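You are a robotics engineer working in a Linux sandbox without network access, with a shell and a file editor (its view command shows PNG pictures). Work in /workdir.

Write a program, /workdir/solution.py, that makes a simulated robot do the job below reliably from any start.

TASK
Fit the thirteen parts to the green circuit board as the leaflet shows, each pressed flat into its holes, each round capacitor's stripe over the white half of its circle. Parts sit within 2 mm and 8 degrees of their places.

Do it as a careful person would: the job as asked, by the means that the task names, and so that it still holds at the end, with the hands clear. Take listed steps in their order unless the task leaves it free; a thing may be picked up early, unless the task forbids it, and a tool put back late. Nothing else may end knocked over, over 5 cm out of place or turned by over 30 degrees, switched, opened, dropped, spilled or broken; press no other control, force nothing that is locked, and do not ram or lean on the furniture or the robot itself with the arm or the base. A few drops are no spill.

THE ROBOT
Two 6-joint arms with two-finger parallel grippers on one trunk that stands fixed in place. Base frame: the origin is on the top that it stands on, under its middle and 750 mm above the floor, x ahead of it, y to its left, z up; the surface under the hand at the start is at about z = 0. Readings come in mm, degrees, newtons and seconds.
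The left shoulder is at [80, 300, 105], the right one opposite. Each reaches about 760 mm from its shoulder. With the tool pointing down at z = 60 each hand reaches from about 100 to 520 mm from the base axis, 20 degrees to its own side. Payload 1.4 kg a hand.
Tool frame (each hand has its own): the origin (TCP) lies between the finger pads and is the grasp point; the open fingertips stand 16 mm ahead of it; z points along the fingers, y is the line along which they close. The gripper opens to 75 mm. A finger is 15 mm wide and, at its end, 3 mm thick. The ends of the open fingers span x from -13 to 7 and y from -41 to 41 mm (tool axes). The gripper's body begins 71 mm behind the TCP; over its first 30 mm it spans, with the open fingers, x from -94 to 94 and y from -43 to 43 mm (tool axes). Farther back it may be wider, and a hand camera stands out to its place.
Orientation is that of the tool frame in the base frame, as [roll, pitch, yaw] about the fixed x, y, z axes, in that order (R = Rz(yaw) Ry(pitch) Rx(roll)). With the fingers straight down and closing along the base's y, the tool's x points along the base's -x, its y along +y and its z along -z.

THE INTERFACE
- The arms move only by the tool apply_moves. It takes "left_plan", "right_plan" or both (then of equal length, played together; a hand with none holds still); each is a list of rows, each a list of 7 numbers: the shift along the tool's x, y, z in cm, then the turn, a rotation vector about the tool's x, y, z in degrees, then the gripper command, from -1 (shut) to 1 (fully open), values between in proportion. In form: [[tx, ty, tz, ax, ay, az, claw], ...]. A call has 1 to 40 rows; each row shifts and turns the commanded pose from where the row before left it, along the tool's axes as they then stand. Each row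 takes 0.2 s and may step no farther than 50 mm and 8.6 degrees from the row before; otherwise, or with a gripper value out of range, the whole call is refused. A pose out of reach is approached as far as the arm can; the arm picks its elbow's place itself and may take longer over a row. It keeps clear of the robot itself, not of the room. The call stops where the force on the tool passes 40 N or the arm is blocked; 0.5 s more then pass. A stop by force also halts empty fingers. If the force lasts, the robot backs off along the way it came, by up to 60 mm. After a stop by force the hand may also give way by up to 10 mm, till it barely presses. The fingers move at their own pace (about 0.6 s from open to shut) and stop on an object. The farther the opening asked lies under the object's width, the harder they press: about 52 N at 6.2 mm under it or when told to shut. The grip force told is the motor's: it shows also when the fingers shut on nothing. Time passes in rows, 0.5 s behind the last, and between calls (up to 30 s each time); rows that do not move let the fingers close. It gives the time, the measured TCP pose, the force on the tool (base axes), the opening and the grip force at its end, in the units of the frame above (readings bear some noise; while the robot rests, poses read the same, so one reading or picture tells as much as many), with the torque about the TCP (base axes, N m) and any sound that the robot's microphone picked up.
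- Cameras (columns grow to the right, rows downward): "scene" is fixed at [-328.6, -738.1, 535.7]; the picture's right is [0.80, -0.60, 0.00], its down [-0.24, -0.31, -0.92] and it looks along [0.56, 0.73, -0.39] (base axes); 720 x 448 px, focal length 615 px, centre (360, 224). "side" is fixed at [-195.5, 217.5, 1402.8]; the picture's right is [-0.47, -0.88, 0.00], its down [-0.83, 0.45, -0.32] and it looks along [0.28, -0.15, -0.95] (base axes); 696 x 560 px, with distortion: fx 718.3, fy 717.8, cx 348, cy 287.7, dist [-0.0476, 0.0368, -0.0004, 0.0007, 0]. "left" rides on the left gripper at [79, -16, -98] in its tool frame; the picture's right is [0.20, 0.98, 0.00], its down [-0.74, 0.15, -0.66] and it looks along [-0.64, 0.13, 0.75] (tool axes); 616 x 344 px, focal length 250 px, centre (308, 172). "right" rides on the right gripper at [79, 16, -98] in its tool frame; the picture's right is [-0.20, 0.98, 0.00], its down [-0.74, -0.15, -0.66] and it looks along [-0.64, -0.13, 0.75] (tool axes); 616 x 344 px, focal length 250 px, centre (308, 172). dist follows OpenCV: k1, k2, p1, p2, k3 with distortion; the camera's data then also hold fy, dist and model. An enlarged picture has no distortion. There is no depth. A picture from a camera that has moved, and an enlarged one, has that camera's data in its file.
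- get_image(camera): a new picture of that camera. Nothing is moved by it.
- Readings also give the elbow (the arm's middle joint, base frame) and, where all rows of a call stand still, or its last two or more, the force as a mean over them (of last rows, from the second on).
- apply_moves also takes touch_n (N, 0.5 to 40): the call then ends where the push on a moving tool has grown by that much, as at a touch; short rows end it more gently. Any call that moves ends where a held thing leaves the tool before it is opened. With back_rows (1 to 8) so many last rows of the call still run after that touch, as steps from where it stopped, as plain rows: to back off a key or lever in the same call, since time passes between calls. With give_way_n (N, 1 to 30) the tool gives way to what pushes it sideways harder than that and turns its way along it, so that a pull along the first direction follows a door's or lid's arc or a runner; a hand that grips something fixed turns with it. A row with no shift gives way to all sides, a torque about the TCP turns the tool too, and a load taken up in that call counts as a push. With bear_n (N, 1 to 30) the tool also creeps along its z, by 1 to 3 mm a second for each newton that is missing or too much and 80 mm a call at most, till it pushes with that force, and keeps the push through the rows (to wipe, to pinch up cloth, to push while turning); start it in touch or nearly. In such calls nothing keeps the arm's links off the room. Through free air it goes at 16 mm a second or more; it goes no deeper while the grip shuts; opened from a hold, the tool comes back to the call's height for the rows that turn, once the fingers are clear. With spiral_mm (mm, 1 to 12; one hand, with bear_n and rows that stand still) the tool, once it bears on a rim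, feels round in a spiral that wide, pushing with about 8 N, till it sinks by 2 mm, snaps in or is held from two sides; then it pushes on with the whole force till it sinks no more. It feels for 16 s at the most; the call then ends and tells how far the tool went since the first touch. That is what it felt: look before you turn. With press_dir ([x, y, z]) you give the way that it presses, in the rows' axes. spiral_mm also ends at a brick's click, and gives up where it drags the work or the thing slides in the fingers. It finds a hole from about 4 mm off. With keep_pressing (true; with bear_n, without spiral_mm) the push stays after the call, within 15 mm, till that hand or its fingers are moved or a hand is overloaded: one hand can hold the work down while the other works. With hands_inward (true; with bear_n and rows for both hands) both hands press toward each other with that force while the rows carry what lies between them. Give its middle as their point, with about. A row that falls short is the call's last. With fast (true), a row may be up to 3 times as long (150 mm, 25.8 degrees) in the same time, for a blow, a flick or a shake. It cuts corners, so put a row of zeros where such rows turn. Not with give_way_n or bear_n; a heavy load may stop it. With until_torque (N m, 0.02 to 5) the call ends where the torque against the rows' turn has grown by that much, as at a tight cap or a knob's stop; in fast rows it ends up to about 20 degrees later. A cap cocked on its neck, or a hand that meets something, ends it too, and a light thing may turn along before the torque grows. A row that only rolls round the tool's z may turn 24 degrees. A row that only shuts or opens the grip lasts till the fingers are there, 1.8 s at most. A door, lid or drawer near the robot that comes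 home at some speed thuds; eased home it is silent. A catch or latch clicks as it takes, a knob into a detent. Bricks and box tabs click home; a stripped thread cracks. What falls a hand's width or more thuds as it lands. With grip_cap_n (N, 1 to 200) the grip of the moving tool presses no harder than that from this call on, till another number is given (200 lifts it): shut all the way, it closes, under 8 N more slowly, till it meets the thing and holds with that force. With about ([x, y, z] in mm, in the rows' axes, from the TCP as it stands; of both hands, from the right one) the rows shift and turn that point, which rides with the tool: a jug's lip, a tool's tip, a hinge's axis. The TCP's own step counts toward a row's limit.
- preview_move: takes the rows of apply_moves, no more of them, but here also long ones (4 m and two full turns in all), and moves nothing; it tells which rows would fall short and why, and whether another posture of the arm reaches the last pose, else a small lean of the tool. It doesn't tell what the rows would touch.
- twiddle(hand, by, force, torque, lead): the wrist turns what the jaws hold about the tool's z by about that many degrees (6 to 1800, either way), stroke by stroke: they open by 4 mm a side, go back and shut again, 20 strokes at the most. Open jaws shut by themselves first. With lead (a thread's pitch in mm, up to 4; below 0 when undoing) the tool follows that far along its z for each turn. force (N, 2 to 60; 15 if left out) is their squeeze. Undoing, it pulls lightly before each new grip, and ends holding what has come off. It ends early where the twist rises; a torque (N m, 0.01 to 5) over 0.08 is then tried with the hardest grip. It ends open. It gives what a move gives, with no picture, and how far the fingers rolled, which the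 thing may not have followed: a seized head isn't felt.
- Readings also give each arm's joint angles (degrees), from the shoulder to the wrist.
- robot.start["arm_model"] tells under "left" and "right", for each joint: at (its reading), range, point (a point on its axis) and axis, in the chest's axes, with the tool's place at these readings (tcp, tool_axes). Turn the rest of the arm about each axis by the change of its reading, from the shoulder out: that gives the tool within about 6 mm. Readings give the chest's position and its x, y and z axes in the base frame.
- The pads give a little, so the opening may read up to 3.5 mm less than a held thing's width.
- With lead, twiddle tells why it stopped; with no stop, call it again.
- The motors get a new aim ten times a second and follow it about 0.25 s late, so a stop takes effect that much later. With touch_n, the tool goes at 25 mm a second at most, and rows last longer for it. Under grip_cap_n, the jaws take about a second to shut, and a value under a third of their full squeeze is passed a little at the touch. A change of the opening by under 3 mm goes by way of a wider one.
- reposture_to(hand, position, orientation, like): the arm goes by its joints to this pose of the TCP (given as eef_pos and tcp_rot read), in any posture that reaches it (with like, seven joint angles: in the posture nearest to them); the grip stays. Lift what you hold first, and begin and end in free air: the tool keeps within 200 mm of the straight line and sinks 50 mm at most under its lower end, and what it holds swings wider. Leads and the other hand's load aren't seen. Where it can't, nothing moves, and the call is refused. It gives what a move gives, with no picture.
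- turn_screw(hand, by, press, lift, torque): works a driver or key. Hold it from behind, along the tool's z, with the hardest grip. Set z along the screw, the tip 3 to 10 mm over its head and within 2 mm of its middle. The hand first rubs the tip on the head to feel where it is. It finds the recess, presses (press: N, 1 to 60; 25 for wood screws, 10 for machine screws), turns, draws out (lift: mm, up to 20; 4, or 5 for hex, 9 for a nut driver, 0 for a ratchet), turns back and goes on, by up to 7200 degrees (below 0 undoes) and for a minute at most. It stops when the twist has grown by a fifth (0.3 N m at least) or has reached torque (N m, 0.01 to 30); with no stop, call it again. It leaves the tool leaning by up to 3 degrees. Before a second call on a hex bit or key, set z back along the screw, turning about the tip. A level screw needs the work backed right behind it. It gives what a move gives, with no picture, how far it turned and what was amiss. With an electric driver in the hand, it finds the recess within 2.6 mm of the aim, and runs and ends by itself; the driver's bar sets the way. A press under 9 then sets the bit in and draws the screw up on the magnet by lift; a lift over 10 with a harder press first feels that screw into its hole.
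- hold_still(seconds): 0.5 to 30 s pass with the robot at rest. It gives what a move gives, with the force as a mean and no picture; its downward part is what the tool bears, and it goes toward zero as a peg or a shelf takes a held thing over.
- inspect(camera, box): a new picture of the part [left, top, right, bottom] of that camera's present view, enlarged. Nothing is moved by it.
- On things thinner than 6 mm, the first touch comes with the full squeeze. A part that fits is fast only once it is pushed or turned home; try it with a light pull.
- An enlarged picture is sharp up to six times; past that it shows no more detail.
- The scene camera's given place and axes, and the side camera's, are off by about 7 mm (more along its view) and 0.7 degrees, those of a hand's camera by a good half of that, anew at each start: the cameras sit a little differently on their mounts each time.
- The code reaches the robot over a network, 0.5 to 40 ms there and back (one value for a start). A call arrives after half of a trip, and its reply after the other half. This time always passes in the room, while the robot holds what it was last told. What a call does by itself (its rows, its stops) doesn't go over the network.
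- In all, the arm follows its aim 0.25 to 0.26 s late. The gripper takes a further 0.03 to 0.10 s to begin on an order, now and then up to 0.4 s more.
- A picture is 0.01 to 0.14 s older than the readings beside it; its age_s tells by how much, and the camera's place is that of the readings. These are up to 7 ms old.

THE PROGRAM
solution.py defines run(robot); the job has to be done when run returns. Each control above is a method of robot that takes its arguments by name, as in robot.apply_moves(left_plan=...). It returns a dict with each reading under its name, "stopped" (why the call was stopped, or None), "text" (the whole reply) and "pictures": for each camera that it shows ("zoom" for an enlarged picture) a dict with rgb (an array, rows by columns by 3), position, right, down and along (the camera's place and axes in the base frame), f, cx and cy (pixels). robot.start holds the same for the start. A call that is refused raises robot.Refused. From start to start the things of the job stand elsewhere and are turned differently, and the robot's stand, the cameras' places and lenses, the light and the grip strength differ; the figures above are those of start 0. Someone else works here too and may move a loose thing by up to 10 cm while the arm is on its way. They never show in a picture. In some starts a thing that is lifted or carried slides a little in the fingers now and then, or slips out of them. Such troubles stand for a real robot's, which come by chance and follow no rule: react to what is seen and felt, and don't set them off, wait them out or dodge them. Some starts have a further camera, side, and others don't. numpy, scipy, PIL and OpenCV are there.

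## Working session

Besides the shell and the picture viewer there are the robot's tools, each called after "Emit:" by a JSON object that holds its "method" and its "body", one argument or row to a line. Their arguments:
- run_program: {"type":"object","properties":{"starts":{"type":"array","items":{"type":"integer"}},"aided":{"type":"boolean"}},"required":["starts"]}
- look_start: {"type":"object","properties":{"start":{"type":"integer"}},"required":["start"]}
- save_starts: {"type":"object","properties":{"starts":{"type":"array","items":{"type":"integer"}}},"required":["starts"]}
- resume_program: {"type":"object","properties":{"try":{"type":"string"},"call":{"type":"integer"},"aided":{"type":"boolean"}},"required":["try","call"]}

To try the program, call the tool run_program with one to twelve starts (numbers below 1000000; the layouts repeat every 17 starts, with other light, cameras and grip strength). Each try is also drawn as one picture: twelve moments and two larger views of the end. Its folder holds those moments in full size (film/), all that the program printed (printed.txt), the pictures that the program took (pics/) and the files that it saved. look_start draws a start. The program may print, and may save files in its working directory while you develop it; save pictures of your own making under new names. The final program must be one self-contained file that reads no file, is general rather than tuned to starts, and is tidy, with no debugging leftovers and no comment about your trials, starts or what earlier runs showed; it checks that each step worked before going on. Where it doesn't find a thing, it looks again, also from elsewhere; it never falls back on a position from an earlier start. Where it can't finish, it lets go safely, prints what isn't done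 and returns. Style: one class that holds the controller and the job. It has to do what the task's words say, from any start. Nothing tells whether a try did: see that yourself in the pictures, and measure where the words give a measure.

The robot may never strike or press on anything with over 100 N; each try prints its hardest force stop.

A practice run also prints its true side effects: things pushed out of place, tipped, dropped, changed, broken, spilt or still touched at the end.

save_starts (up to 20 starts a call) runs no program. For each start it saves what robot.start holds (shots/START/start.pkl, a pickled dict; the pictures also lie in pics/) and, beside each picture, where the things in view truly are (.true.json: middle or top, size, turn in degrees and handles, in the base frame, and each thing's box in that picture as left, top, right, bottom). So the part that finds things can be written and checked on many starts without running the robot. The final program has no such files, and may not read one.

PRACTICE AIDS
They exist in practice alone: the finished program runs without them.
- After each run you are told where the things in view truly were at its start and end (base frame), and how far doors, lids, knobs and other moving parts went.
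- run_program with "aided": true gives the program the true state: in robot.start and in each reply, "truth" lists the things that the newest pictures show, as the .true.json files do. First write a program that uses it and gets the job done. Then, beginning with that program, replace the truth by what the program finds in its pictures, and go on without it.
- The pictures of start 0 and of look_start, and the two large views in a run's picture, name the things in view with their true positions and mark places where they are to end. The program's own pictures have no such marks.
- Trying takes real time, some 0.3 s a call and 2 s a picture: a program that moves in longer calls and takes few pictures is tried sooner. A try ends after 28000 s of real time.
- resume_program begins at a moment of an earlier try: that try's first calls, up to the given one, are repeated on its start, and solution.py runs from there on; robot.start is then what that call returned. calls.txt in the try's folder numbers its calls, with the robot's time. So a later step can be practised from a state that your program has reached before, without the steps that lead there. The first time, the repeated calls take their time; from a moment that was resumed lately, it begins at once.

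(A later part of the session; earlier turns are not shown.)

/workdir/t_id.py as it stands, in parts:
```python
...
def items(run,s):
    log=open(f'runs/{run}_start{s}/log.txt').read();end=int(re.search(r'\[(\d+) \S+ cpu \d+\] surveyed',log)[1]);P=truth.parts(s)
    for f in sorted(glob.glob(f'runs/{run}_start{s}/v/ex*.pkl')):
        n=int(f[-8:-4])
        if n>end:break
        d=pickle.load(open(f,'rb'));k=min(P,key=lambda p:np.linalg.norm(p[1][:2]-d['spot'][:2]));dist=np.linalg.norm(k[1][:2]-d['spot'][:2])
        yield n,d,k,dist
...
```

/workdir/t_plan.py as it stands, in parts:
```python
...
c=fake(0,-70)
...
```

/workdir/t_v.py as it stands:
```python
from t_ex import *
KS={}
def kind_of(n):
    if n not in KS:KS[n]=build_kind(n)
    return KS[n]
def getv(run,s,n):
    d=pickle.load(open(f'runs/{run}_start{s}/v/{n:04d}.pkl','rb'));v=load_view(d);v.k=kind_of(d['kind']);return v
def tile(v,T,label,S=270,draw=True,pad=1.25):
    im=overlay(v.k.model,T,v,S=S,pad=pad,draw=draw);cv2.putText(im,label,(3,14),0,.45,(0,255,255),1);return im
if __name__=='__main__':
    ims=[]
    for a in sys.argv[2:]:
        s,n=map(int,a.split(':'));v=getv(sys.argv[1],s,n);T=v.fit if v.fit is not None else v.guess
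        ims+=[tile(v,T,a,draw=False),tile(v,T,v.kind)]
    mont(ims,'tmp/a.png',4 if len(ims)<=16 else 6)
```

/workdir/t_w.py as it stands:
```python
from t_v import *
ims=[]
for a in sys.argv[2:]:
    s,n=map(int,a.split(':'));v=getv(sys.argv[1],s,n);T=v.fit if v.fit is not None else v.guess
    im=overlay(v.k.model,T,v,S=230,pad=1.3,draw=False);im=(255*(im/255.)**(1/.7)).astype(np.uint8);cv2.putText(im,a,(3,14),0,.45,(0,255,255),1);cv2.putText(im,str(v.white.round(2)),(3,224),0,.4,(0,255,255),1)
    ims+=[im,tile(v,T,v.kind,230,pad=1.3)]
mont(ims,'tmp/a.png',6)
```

```bash
cd /workdir && grep -h "MEASURED" runs/022_start*/log.txt | sort | sed 's/  */ /g' | cut -c10-; sed -n '/========= coil/,/========= choke/p' runs/022_start36/log.txt | grep -v trail | cut -c1-150 | sed 's/  */ /g' | head -50
```

```text
 black heat sink [-0.02 0.1 -0.08 0.18 0.29 -0.37]
 choke [ 0.01 0.04 -0.44 0.02 0.12 -0.23]
 choke [-0.01 0.03 -0.53 -0.05 -0.08 0.1 ]
 choke [-0.04 0.03 -0.42 0.14 0.01 0.03]
 choke [-0.07 -0.13 -0.56 0.09 -0.04 -0.15]
 choke [-1.55 -0.72 3.93 -1.17 -0.1 -0.08]
 coil [ 0.14 0.1 0.33 0.23 -1. -1.77]
 coil [ 0.22 0.07 0.51 0.27 0.12 -0.94]
 coil [ 0.35 0.08 0.48 0.25 -0.31 -2.98]
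 coil [ 0.45 -0.04 0.14 -0.05 -0.74 -0.41]
 coil [-0.21 -0.01 0.03 -0.13 0.29 -2.12]
 coil [-0.22 0.06 0.2 -0.27 0.16 -0.63]
 film capacitor [ 0.13 0.07 -0.19 0.5 -0.58 -0.03]
 film capacitor [-0.02 -0.29 -0.31 -0.51 -0.01 -0.14]
 film capacitor [-0.14 -0.12 -0.39 -0.42 0.6 0.37]
 film capacitor [-0.25 -0.03 -0.16 0.15 1.03 0.72]
 film capacitor [-0.25 -0.11 -0.12 -0.34 0.3 -0.28]
 film capacitor [-0.31 0.11 -0.07 0.22 0.76 0.83]
 inlet [ 0.09 -0.13 -0.03 -0.41 -0.65 0.1 ]
 inlet [ 0.13 -0.03 -0.18 -0.13 -0.74 -0.79]
 inlet [-0.01 0.1 -0.54 -0.41 -1.13 -0.03]
 inlet [-0.04 -0.02 -0.01 0. 0.03 -0.1 ]
 small capacitor None
 small capacitor [ 0. -0.02 0.01 -0.13 0.25 1.49]
 small capacitor [ 0.13 -0.08 -0.16 -0.25 -0.07 -4.92]
 small capacitor [ 0.14 -0.02 0.02 0.18 -0.43 -0.31]
 small capacitor [ 0.19 0.04 0.06 -0.02 -0.21 0.23]
 small capacitor [ 0.23 -0.04 -0.16 -0.11 -0.02 2.89]
 small capacitor [-0.16 -0.5 0.45 0.31 0.75 -7.82]
 small capacitor [-0.47 0.61 0.2 1.96 0.47 25.33]
 terminal [-0.07 -0.34 -0.37 -1.39 0.93 -0.16]
 terminal [-0.25 0.05 0.37 -0.05 2.09 0.09]
 terminal [-0.36 -0.33 0.02 -0.86 1.68 0.37]
 terminal [-0.41 0.19 -0.47 0.6 2.5 -0.47]
 transformer [ 0.09 0.15 0.27 0.08 -0.31 0.46]
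 transformer [ 0.13 -0.08 0.13 0.09 -0.18 0.18]
 transformer [ 0.19 0.02 0.22 -0. -0.31 0.02]
 transformer [ 0.2 0.03 0.13 0.08 -0.47 0.35]
 transformer [0.07 0.03 0.07 0.08 0.02 0.21]
 varistor [ 0.89 -0.14 -0. -0.39 -2.39 0.24]
 varistor [-0.16 -0.09 -0.02 -0.34 0.19 0.05]
 varistor [-0.23 -0.09 -0.06 -0.29 0.69 -0.01]
 varistor [-0.48 0.15 -0.21 0.19 1.6 -0.12]
[631 776s cpu 46] ========= coil
[631 776s cpu 46] pick
 plan left cost 6.2 at [186. 46. 7.] up [-0.03 -1. -0.01] tip [ 0.1 3.6 -3. ] lean 1 open 27
 #635 fit [ 0.51 1.54 -0.09 3.66 -0.68 -0.26] sup 0.70 col 0.86 len 134 swell 0.2
 land [-1.24 -5.21 2.99 1.3 -0.02 -0.25] room -7 F [-0.1, 0.5, 3.7]
 land [ 0.5 -0.73 0.23 -0.08 0.09 0.03] room -2 F [0.7, 0.0, 3.6]
 grasp opening 11.8 of 13.2 force 59
 #642 fit [-1.93 0.56 -0.31 6.79 4.24 -0.64] sup 0.64 col 0.91 len 68 swell -1.6
[642 797s cpu 50] hand_over left cost 3.1 taken tip [ 0. 2. 12.] z [ 0. 0. -1.]
 #645 fit [-0. 0.55 -0.05 0.68 -0.24 -0.84] sup 0.66 col 0.83 len 67 swell -1.7
 #648 fit [ 0.96 1.1 -0.68 -2.06 -4.6 -0. ] sup 0.79 col 0.23 len 97 swell 0.4
 #650 fit [ 2.05 0.75 -0.46 -1.28 -3.53 -0.13] sup 0.73 col 0.28 len 93 swell 0.5
 land [-2.74 -2.31 0.25 0.07 0.1 0.53] room -8 F [1.9, -3.2, -0.3]
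 land [-0.3 -0.17 -0.6 -0.05 -0.12 -0.08] room -7 F [1.8, -2.2, 1.6]
 grasp opening 11.7 of 13.2 force 58
 #659 fit [ 0.49 -0.31 0.03 0.21 -1. 0.08] sup 0.81 col 0.48 len 103 swell 0.3
[661 824s cpu 50] insert right tip [-0.3 2.9 12.6] z [-0. -0.02 -1. ]
 #664 fit [ 0.03 -0.27 0. -0.57 1.07 -0.13] sup 0.62 col 0.79 len 103 swell -0.9
 #666 fit [-0.02 -0.3 -0.03 -0.46 -0.18 0.29] sup 0.68 col 0.72 len 103 swell -0.8
 line_up 5 bias [-0.35 -0.15 -0.82 0.59 -0.2 -0.35]
 press 5.0 kin [ 0.23 -0.46 3.4 -0.28 0.17 -0.13] F [1.9, 2.1, 8.7]
 #679 fit [ 0.03 -0.27 0. -0.62 0.29 -0.13] sup 0.65 col 0.70 len 103 swell -0.7
 seat: off [ 0.11 -0.29 3.69] turn [-0.65 0.45 0.03] ray [ 0.11 0.48 -0.87] axis at h 3.2 stray 0.2 t 0.5 entered
 press 14.0 kin [-0.2 -1.32 3.27 -0.64 0.47 0.1 ] F [1.2, 1.8, 17.8]
 #681 fit [ 0.01 -0.28 -0.02 -0.62 0. 1.19] sup 0.64 col 0.73 len 104 swell -0.6
 board moved [-0.19 -0.94 -0.07 -0.11 0.02 0.06]
 seat: off [ 0.06 -0.4 3.42] turn [-0.65 0.48 -1.14] ray [ 0.11 0.48 -0.87] axis at h 2.7 stray 0.1 t 0.8 entered
 press 23.0 kin [ 0.7 -2.09 1.34 -0.75 0.35 -1.13] F [-0.6, -0.4, 24.2]
 #683 fit [ 0. -0.29 -0.02 -0.57 0.22 0.91] sup 0.64 col 0.76 len 104 swell -0.8
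 board moved [ 0.68 -1.71 -2.33 -0.25 -0.24 0.06]
 seat: off [-0. -0.58 3.31] turn [-0.78 0.55 -2.02] ray [ 0.1 0.48 -0.87] axis at h 2.3 stray 0.1 t 1.2 entered
 #686 fit [ 0. -0.11 0.03 -0.39 -0.7 0.62] sup 0.64 col 0.71 len 104 swell -1.5
 board moved [ 0.77 -0.46 -0.45 -0.13 -0.12 -0. ]
 line_up 3 bias [-0.24 -0.19 -0.92 0.58 -0.21 -0.2 ]
 press 5.0 kin [ 0.08 0.23 4.98 -0.03 0.5 -0.34] F [2.6, 1.5, 8.9]
 #695 fit [-0. -0.14 0.01 -0.24 0.1 -0.61] sup 0.62 col 0.70 len 104 swell -1.2
 board moved [-0.2 1.37 0.12 0.08 0.08 -0.13]
 seat: off [ 0.42 -0.81 5.01] turn [-0.33 0.3 0.35] ray [ 0.08 0.48 -0.87] axis at h 3.7 stray 0.5 t 1.5 entered
 press 14.0 kin [ 0.49 -0.18 4.71 -0.1 0.55 0.22] F [1.7, 2.2, 18.5]
 #697 fit [ 0.02 -0.13 0.03 -0.27 0.09 0.91] sup 0.62 col 0.70 len 104 swell -1.4
 board moved [ 0.02 1. 0.18 -0.03 0.12 -0.18]
 seat: off [ 0.52 -0.81 4.74] turn [-0.3 0.46 -0.56] ray [ 0.08 0.48 -0.87] axis at h 3.5 stray 0.6 t 1.5 entered
 #700 fit [-0.03 -0.15 0.01 -0.28 -0.09 0.46] sup 0.62 col 0.78 len 104 swell -1.7
 line_up 3 bias [ 0.18 -0.17 -0.83 0.6 -0.19 -0.19]
 press 5.0 kin [ 0.43 0.87 4.97 0.3 0.27 -0.37] F [-0.4, 0.2, 7.8]
 #709 fit [ 0. -0.13 0.01 -0.32 0.18 0.06] sup 0.64 col 0.77 len 104 swell -1.2
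 board moved [-0.03 1.23 0.18 0.09 0.08 -0.14]
 seat: off [ 0.46 -0.11 4.91] turn [-0.01 0.25 -0.23] ray [ 0.08 0.49 -0.87] axis at h 4.8 stray 0.5 t 0.1 entered
 press 14.0 kin [-0.26 -0.15 4.75 0.06 0.31 -0.3 ] F [0.7, 1.5, 18.9]
 #711 fit [-0.01 -0.14 0.01 -0.42 0.08 0.39] sup 0.63 col 0.77 len 104 swell -1.1
```

```bash
cd /workdir && export OMP_NUM_THREADS=1 && sed -n '/========= coil/,/========= choke/p' runs/022_start37/log.txt | grep -v trail | cut -c1-150 | sed 's/  */ /g' | head -24; sed -n '/========= small/,$p' runs/022_start41/log.txt | grep -v trail | grep -B32 "25.33" | cut -c1-130 | sed 's/  */ /g' | grep -E "fit|insert|hand_over|snap|grasp"; python3 t_w.py 022 36:635 36:642 36:645 36:648 36:650 36:659 36:666 36:683 36:711
```

```text
[873 1102s cpu 99] ========= coil
[873 1102s cpu 99] pick
 plan left cost 2.7 at [141. 51. 6.] up [-0.2 -0.98 -0.01] tip [0.6 2.9 3.4] lean 10 open 27
 #876 fit [-0.29 0.31 -0.23 -0.15 -0.02 0.12] sup 0.71 col 0.85 len 128 swell 0.3
 land [ 2.9 -0.61 -0.35 0.02 -0.02 0.64] room -0 F [0.2, -0.8, 1.5]
 land [ 1.8 0.26 0.22 -0.2 0.19 0.14] room -0 F [-0.6, -0.1, -0.2]
 grasp opening 11.8 of 13.2 force 52
 #883 fit [ 0.3 -0. -0.67 -0.51 -2.05 0.38] sup 0.78 col 0.89 len 92 swell 0.9
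[883 1118s cpu 101] hand_over left cost 2.7 taken tip [-1.8 0.5 11.8] z [-0.17 0.04 -0.98]
 #886 fit [-0.02 0.07 -0.05 6.31 -0.78 1.36] sup 0.75 col 0.90 len 95 swell 1.2
 #889 fit [-0.43 -0.14 -0.9 2.83 1.23 -0.38] sup 0.74 col 0.62 len 95 swell 0.3
 #891 fit [ 0.27 0.88 -1.4 2.45 1.02 -0.3 ] sup 0.74 col 0.65 len 87 swell 0.5
 land [ 0.89 -1.33 1.25 -0.07 -0.18 0.09] room -4 F [-2.6, -3.2, -0.6]
 land [-0. -1.12 1.34 0.03 0.15 -0.16] room -4 F [-1.1, -3.0, -1.6]
 grasp opening 11.8 of 13.2 force 53
 #900 fit [-0.62 -0.21 0.75 0.52 0.33 -1.32] sup 0.80 col 0.79 len 91 swell -1.4
[902 1144s cpu 101] insert right tip [-1.3 0.2 11.1] z [-0.17 0.04 -0.98]
 #905 fit [ 0.02 -0.25 0.01 0.94 -0.81 0.56] sup 0.60 col 0.75 len 91 swell -1.3
 board moved [-0.57 -0.7 -0.45 -0.38 0.03 0.15]
 #907 fit [-0.03 -0.22 -0.02 1.04 0.33 0.12] sup 0.68 col 0.74 len 92 swell -1.4
 board moved [ 1.27 -0.11 -0.91 -0.1 -0.21 -0.07]
 line_up 1 bias [0. 0. 0. 0. 0. 0.]
 press 5.0 kin [0.2 1.11 5.84 0.26 0.31 0.21] F [-0.4, 2.1, 6.9]
 #912 fit [ 0. -0.16 0.01 0.77 0.14 1.98] sup 0.68 col 0.77 len 93 swell -1.4
 #983 fit [-0. -0.32 0.09 0.23 0.24 1.13] sup 0.61 col 0.40 len 99 swell -2.2
 #1000 fit [-0.1 -0.25 0.02 -0.7 -0.36 -2.52] sup 0.63 col 0.36 len 96 swell -2.3
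 #1002 fit [-0.02 -0.25 0.07 0.06 0.18 1.29] sup 0.63 col 0.35 len 98 swell -2.3
 #1005 fit [ 0.02 -0.38 0.12 0.42 0.15 1.87] sup 0.61 col 0.41 len 99 swell -2.5
 #1018 fit [-0.1 -0.3 0.03 -0.13 -0.25 0.57] sup 0.57 col 0.40 len 98 swell -2.6
 #1020 fit [-0.07 -0.37 0.06 -0.05 -0.06 -1.2 ] sup 0.62 col 0.37 len 99 swell -2.6
 ?? call 1021 ['heard: snap']
 !! call 1021 heard snap
 #1022 fit [-0.16 -0.32 -0.01 1.29 -0.07 7.56] sup 0.64 col 0.35 len 94 swell -2.5
```

View /workdir/tmp/a.png

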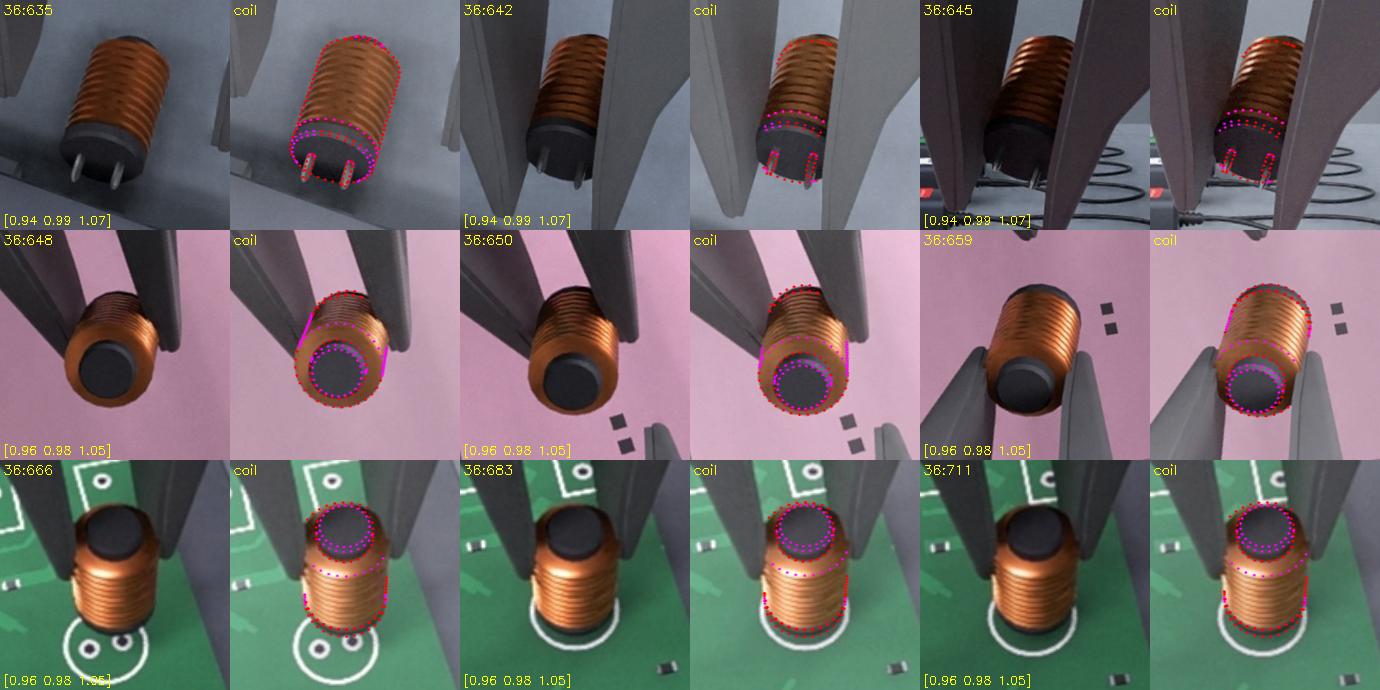

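```bash
cd /workdir && cat > t_stat.py <<'E'
import sys,re,glob,collections
R=collections.defaultdict(list)
for f in sorted(glob.glob(f'runs/{sys.argv[1]}_start*/log.txt')):
    s=f.split('start')[1].split('/')[0];cur=None;ho=0
    for l in open(f):
        if '=====' in l:k=l.split('= ')[-1].strip();ho=0
        if '] hand_over' in l:ho=1
        if '] insert' in l:cur=dict(s=s,n=0,ho=ho,snap=None,end='?',lu=0);R[k].append(cur)
        if cur:
            if 'line_up' in l and 'TROUBLE' not in l:cur['n']+=1;cur['lu']+=int(l.split()[1])
            if '!! call' in l and 'snap' in l:cur['snap']=1
            if 'TROUBLE' in l:cur['end']='T';cur=None
            elif '] measure' in l:cur['end']='';cur=None
for k,v in R.items():print('%-17s'%k,' '.join('%s:%d%s%s%s'%(c['s'],c['n'],'h' if c['ho'] else '','s' if c['snap'] else '',c['end']) for c in v if c['n']))
a=[c for v in R.values() for c in v if c['n']];print('line-up tries per attempt %.1f'%(sum(c['lu'] for c in a)/sum(c['n'] for c in a)))
E
python3 t_stat.py 022; sed -n '/========= choke/,/========= small/p' runs/022_start41/log.txt | grep -v trail | tail -16| cut -c1-150 | sed 's/  */ /g'
```

```text
terminal          34:1s 36:1hT 39:1hT 39:1hs 40:1hs 41:1hs
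inlet             34:1s 36:1s 38:1sT 40:2s 41:1s
film capacitor    34:1hs 35:1hsT 35:1hs 36:1hT 36:1hT 36:1hT 36:1hs 37:1hs 39:3hs 41:1hs
coil              34:1hs 35:2hs 36:14hT 37:14hT 37:14hT 38:2hs 39:1hs 40:1hs 41:2hs
choke             34:1T 35:3s 36:2s 37:2s 39:2s 41:1
small capacitor   34:1hT 34:1hs 35:5hs 36:2hs 36:1h 37:2hs 37:2hs 41:1hs 41:7hs
transformer       34:1s 35:1s 36:1s 38:2s 39:2s
large capacitor   34:1hsT 34:1hsT
varistor          35:1hs 36:1hsT 36:1hs 37:1hsT 38:1hs 40:1hs
silver heat sink  
black heat sink   38:1hT 38:1hT 38:1hT 38:1hsT 41:1hs
line-up tries per attempt 4.1
 line_up 4 bias [ 0.08 0.01 -0.25 -0.16 0.15 -0.27]
 press 5.0 kin [-0.71 -0.07 2.96 -0.09 -0.03 0.26] F [0.5, -0.9, 4.3]
 #714 fit [ 0.02 0.06 0.03 -0.08 0.16 -0.08] sup 0.63 col 0.58 len 211 swell -1.0
 seat: off [-0.8 -0.17 2.73] turn [-0.19 0.12 0.37] ray [ 0.54 0.1 -0.84] axis at h 1.5 stray 0.0 t 1.5 entered
 press 14.0 kin [-0.55 -0.3 2.62 -0.24 0.18 0.34] F [0.7, -1.4, 15.2]
 #716 fit [ 0.36 0.11 0.21 -0.44 1.83 -0.28] sup 0.60 col 0.52 len 212 swell 0.9
 seat: off [-1.6 -0.04 2.36] turn [0.16 1.97 0.58] ray [ 0.53 0.1 -0.84] axis at h -0.1 stray 0.3 t 2.9 HOME
 press 23.0 kin [-3. -1.12 1.02 0.58 1.7 0.46] F [0.0, -2.2, 23.3]
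 #718 fit [-0.05 0.09 -0.06 -0.34 -0.25 -0.36] sup 0.61 col 0.53 len 212 swell 0.6
 board moved [-1.42 -1.19 -1.46 0.01 0.15 -0.09]
 seat: off [-1.51 -0.02 2.38] turn [0.48 1.18 0.63] ray [ 0.54 0.11 -0.83] axis at h 0.1 stray 0.3 t 2.7 HOME
[721 915s cpu 59] measure
 board moved [ 0.21 -0.85 0.29 -0.15 0.04 -0.17]
 MEASURED choke [-1.55 -0.72 3.93 -1.17 -0.1 -0.08]
[727 919s cpu 59] done choke
[727 919s cpu 59] ========= small capacitor
```

```bash
cd /workdir && ls && wc -l src/*.py
```

```text
__pycache__
ba0.py
brd0.py
build.py
dev.py
devcal.py
dims.py
fing.py
fing2.py
fr.py
ho.py
hyst.py
kfit.py
kfit2.py
kin.py
mont.py
opt.json
optdim.py
pics
por.py
prep8.py
rig.py
runs
shots
solution.py
src
start0
t_board.py
t_body.py
t_body2.py
t_body3.py
t_body4.py
t_body5.py
t_cal.py
t_cal10.py
t_cal11.py
t_cal2.py
t_cal3.py
t_cal4.py
t_cal5.py
t_cal6.py
t_cal7.py
t_cal8.py
t_cal9.py
t_ck.py
t_e2.py
t_ex.py
t_fit.py
t_fr.py
t_fr2.py
t_fr3.py
t_gap.py
t_id.py
t_ins1.py
t_ins2.py
t_m2.py
t_mem.py
t_mv.py
t_plan.py
t_prof.py
t_st.py
t_stat.py
t_sv.py
t_sv2.py
t_sv3.py
t_sv4.py
t_v.py
t_w.py
tmp
truth.py
views.py
vis0.py
x_cal.py
x_dev.py
x_dock.py
x_ins.py
x_prev.py
x_stair.py
x_stiff.py
   190 src/a_geom.py
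   104 src/b_shapes.py
   138 src/c_parts.py
   150 src/d_fit.py
   233 src/e_search.py
   108 src/f_board.py
   116 src/g_space.py
    67 src/h_errors.py
   111 src/i_grasps.py
   117 src/j_bench.py
   331 src/m_control.py
    52 src/n_calibrate.py
   137 src/o_survey.py
   136 src/p_plan.py
   267 src/q_handle.py
    88 src/r_job.py
  2345 total
```

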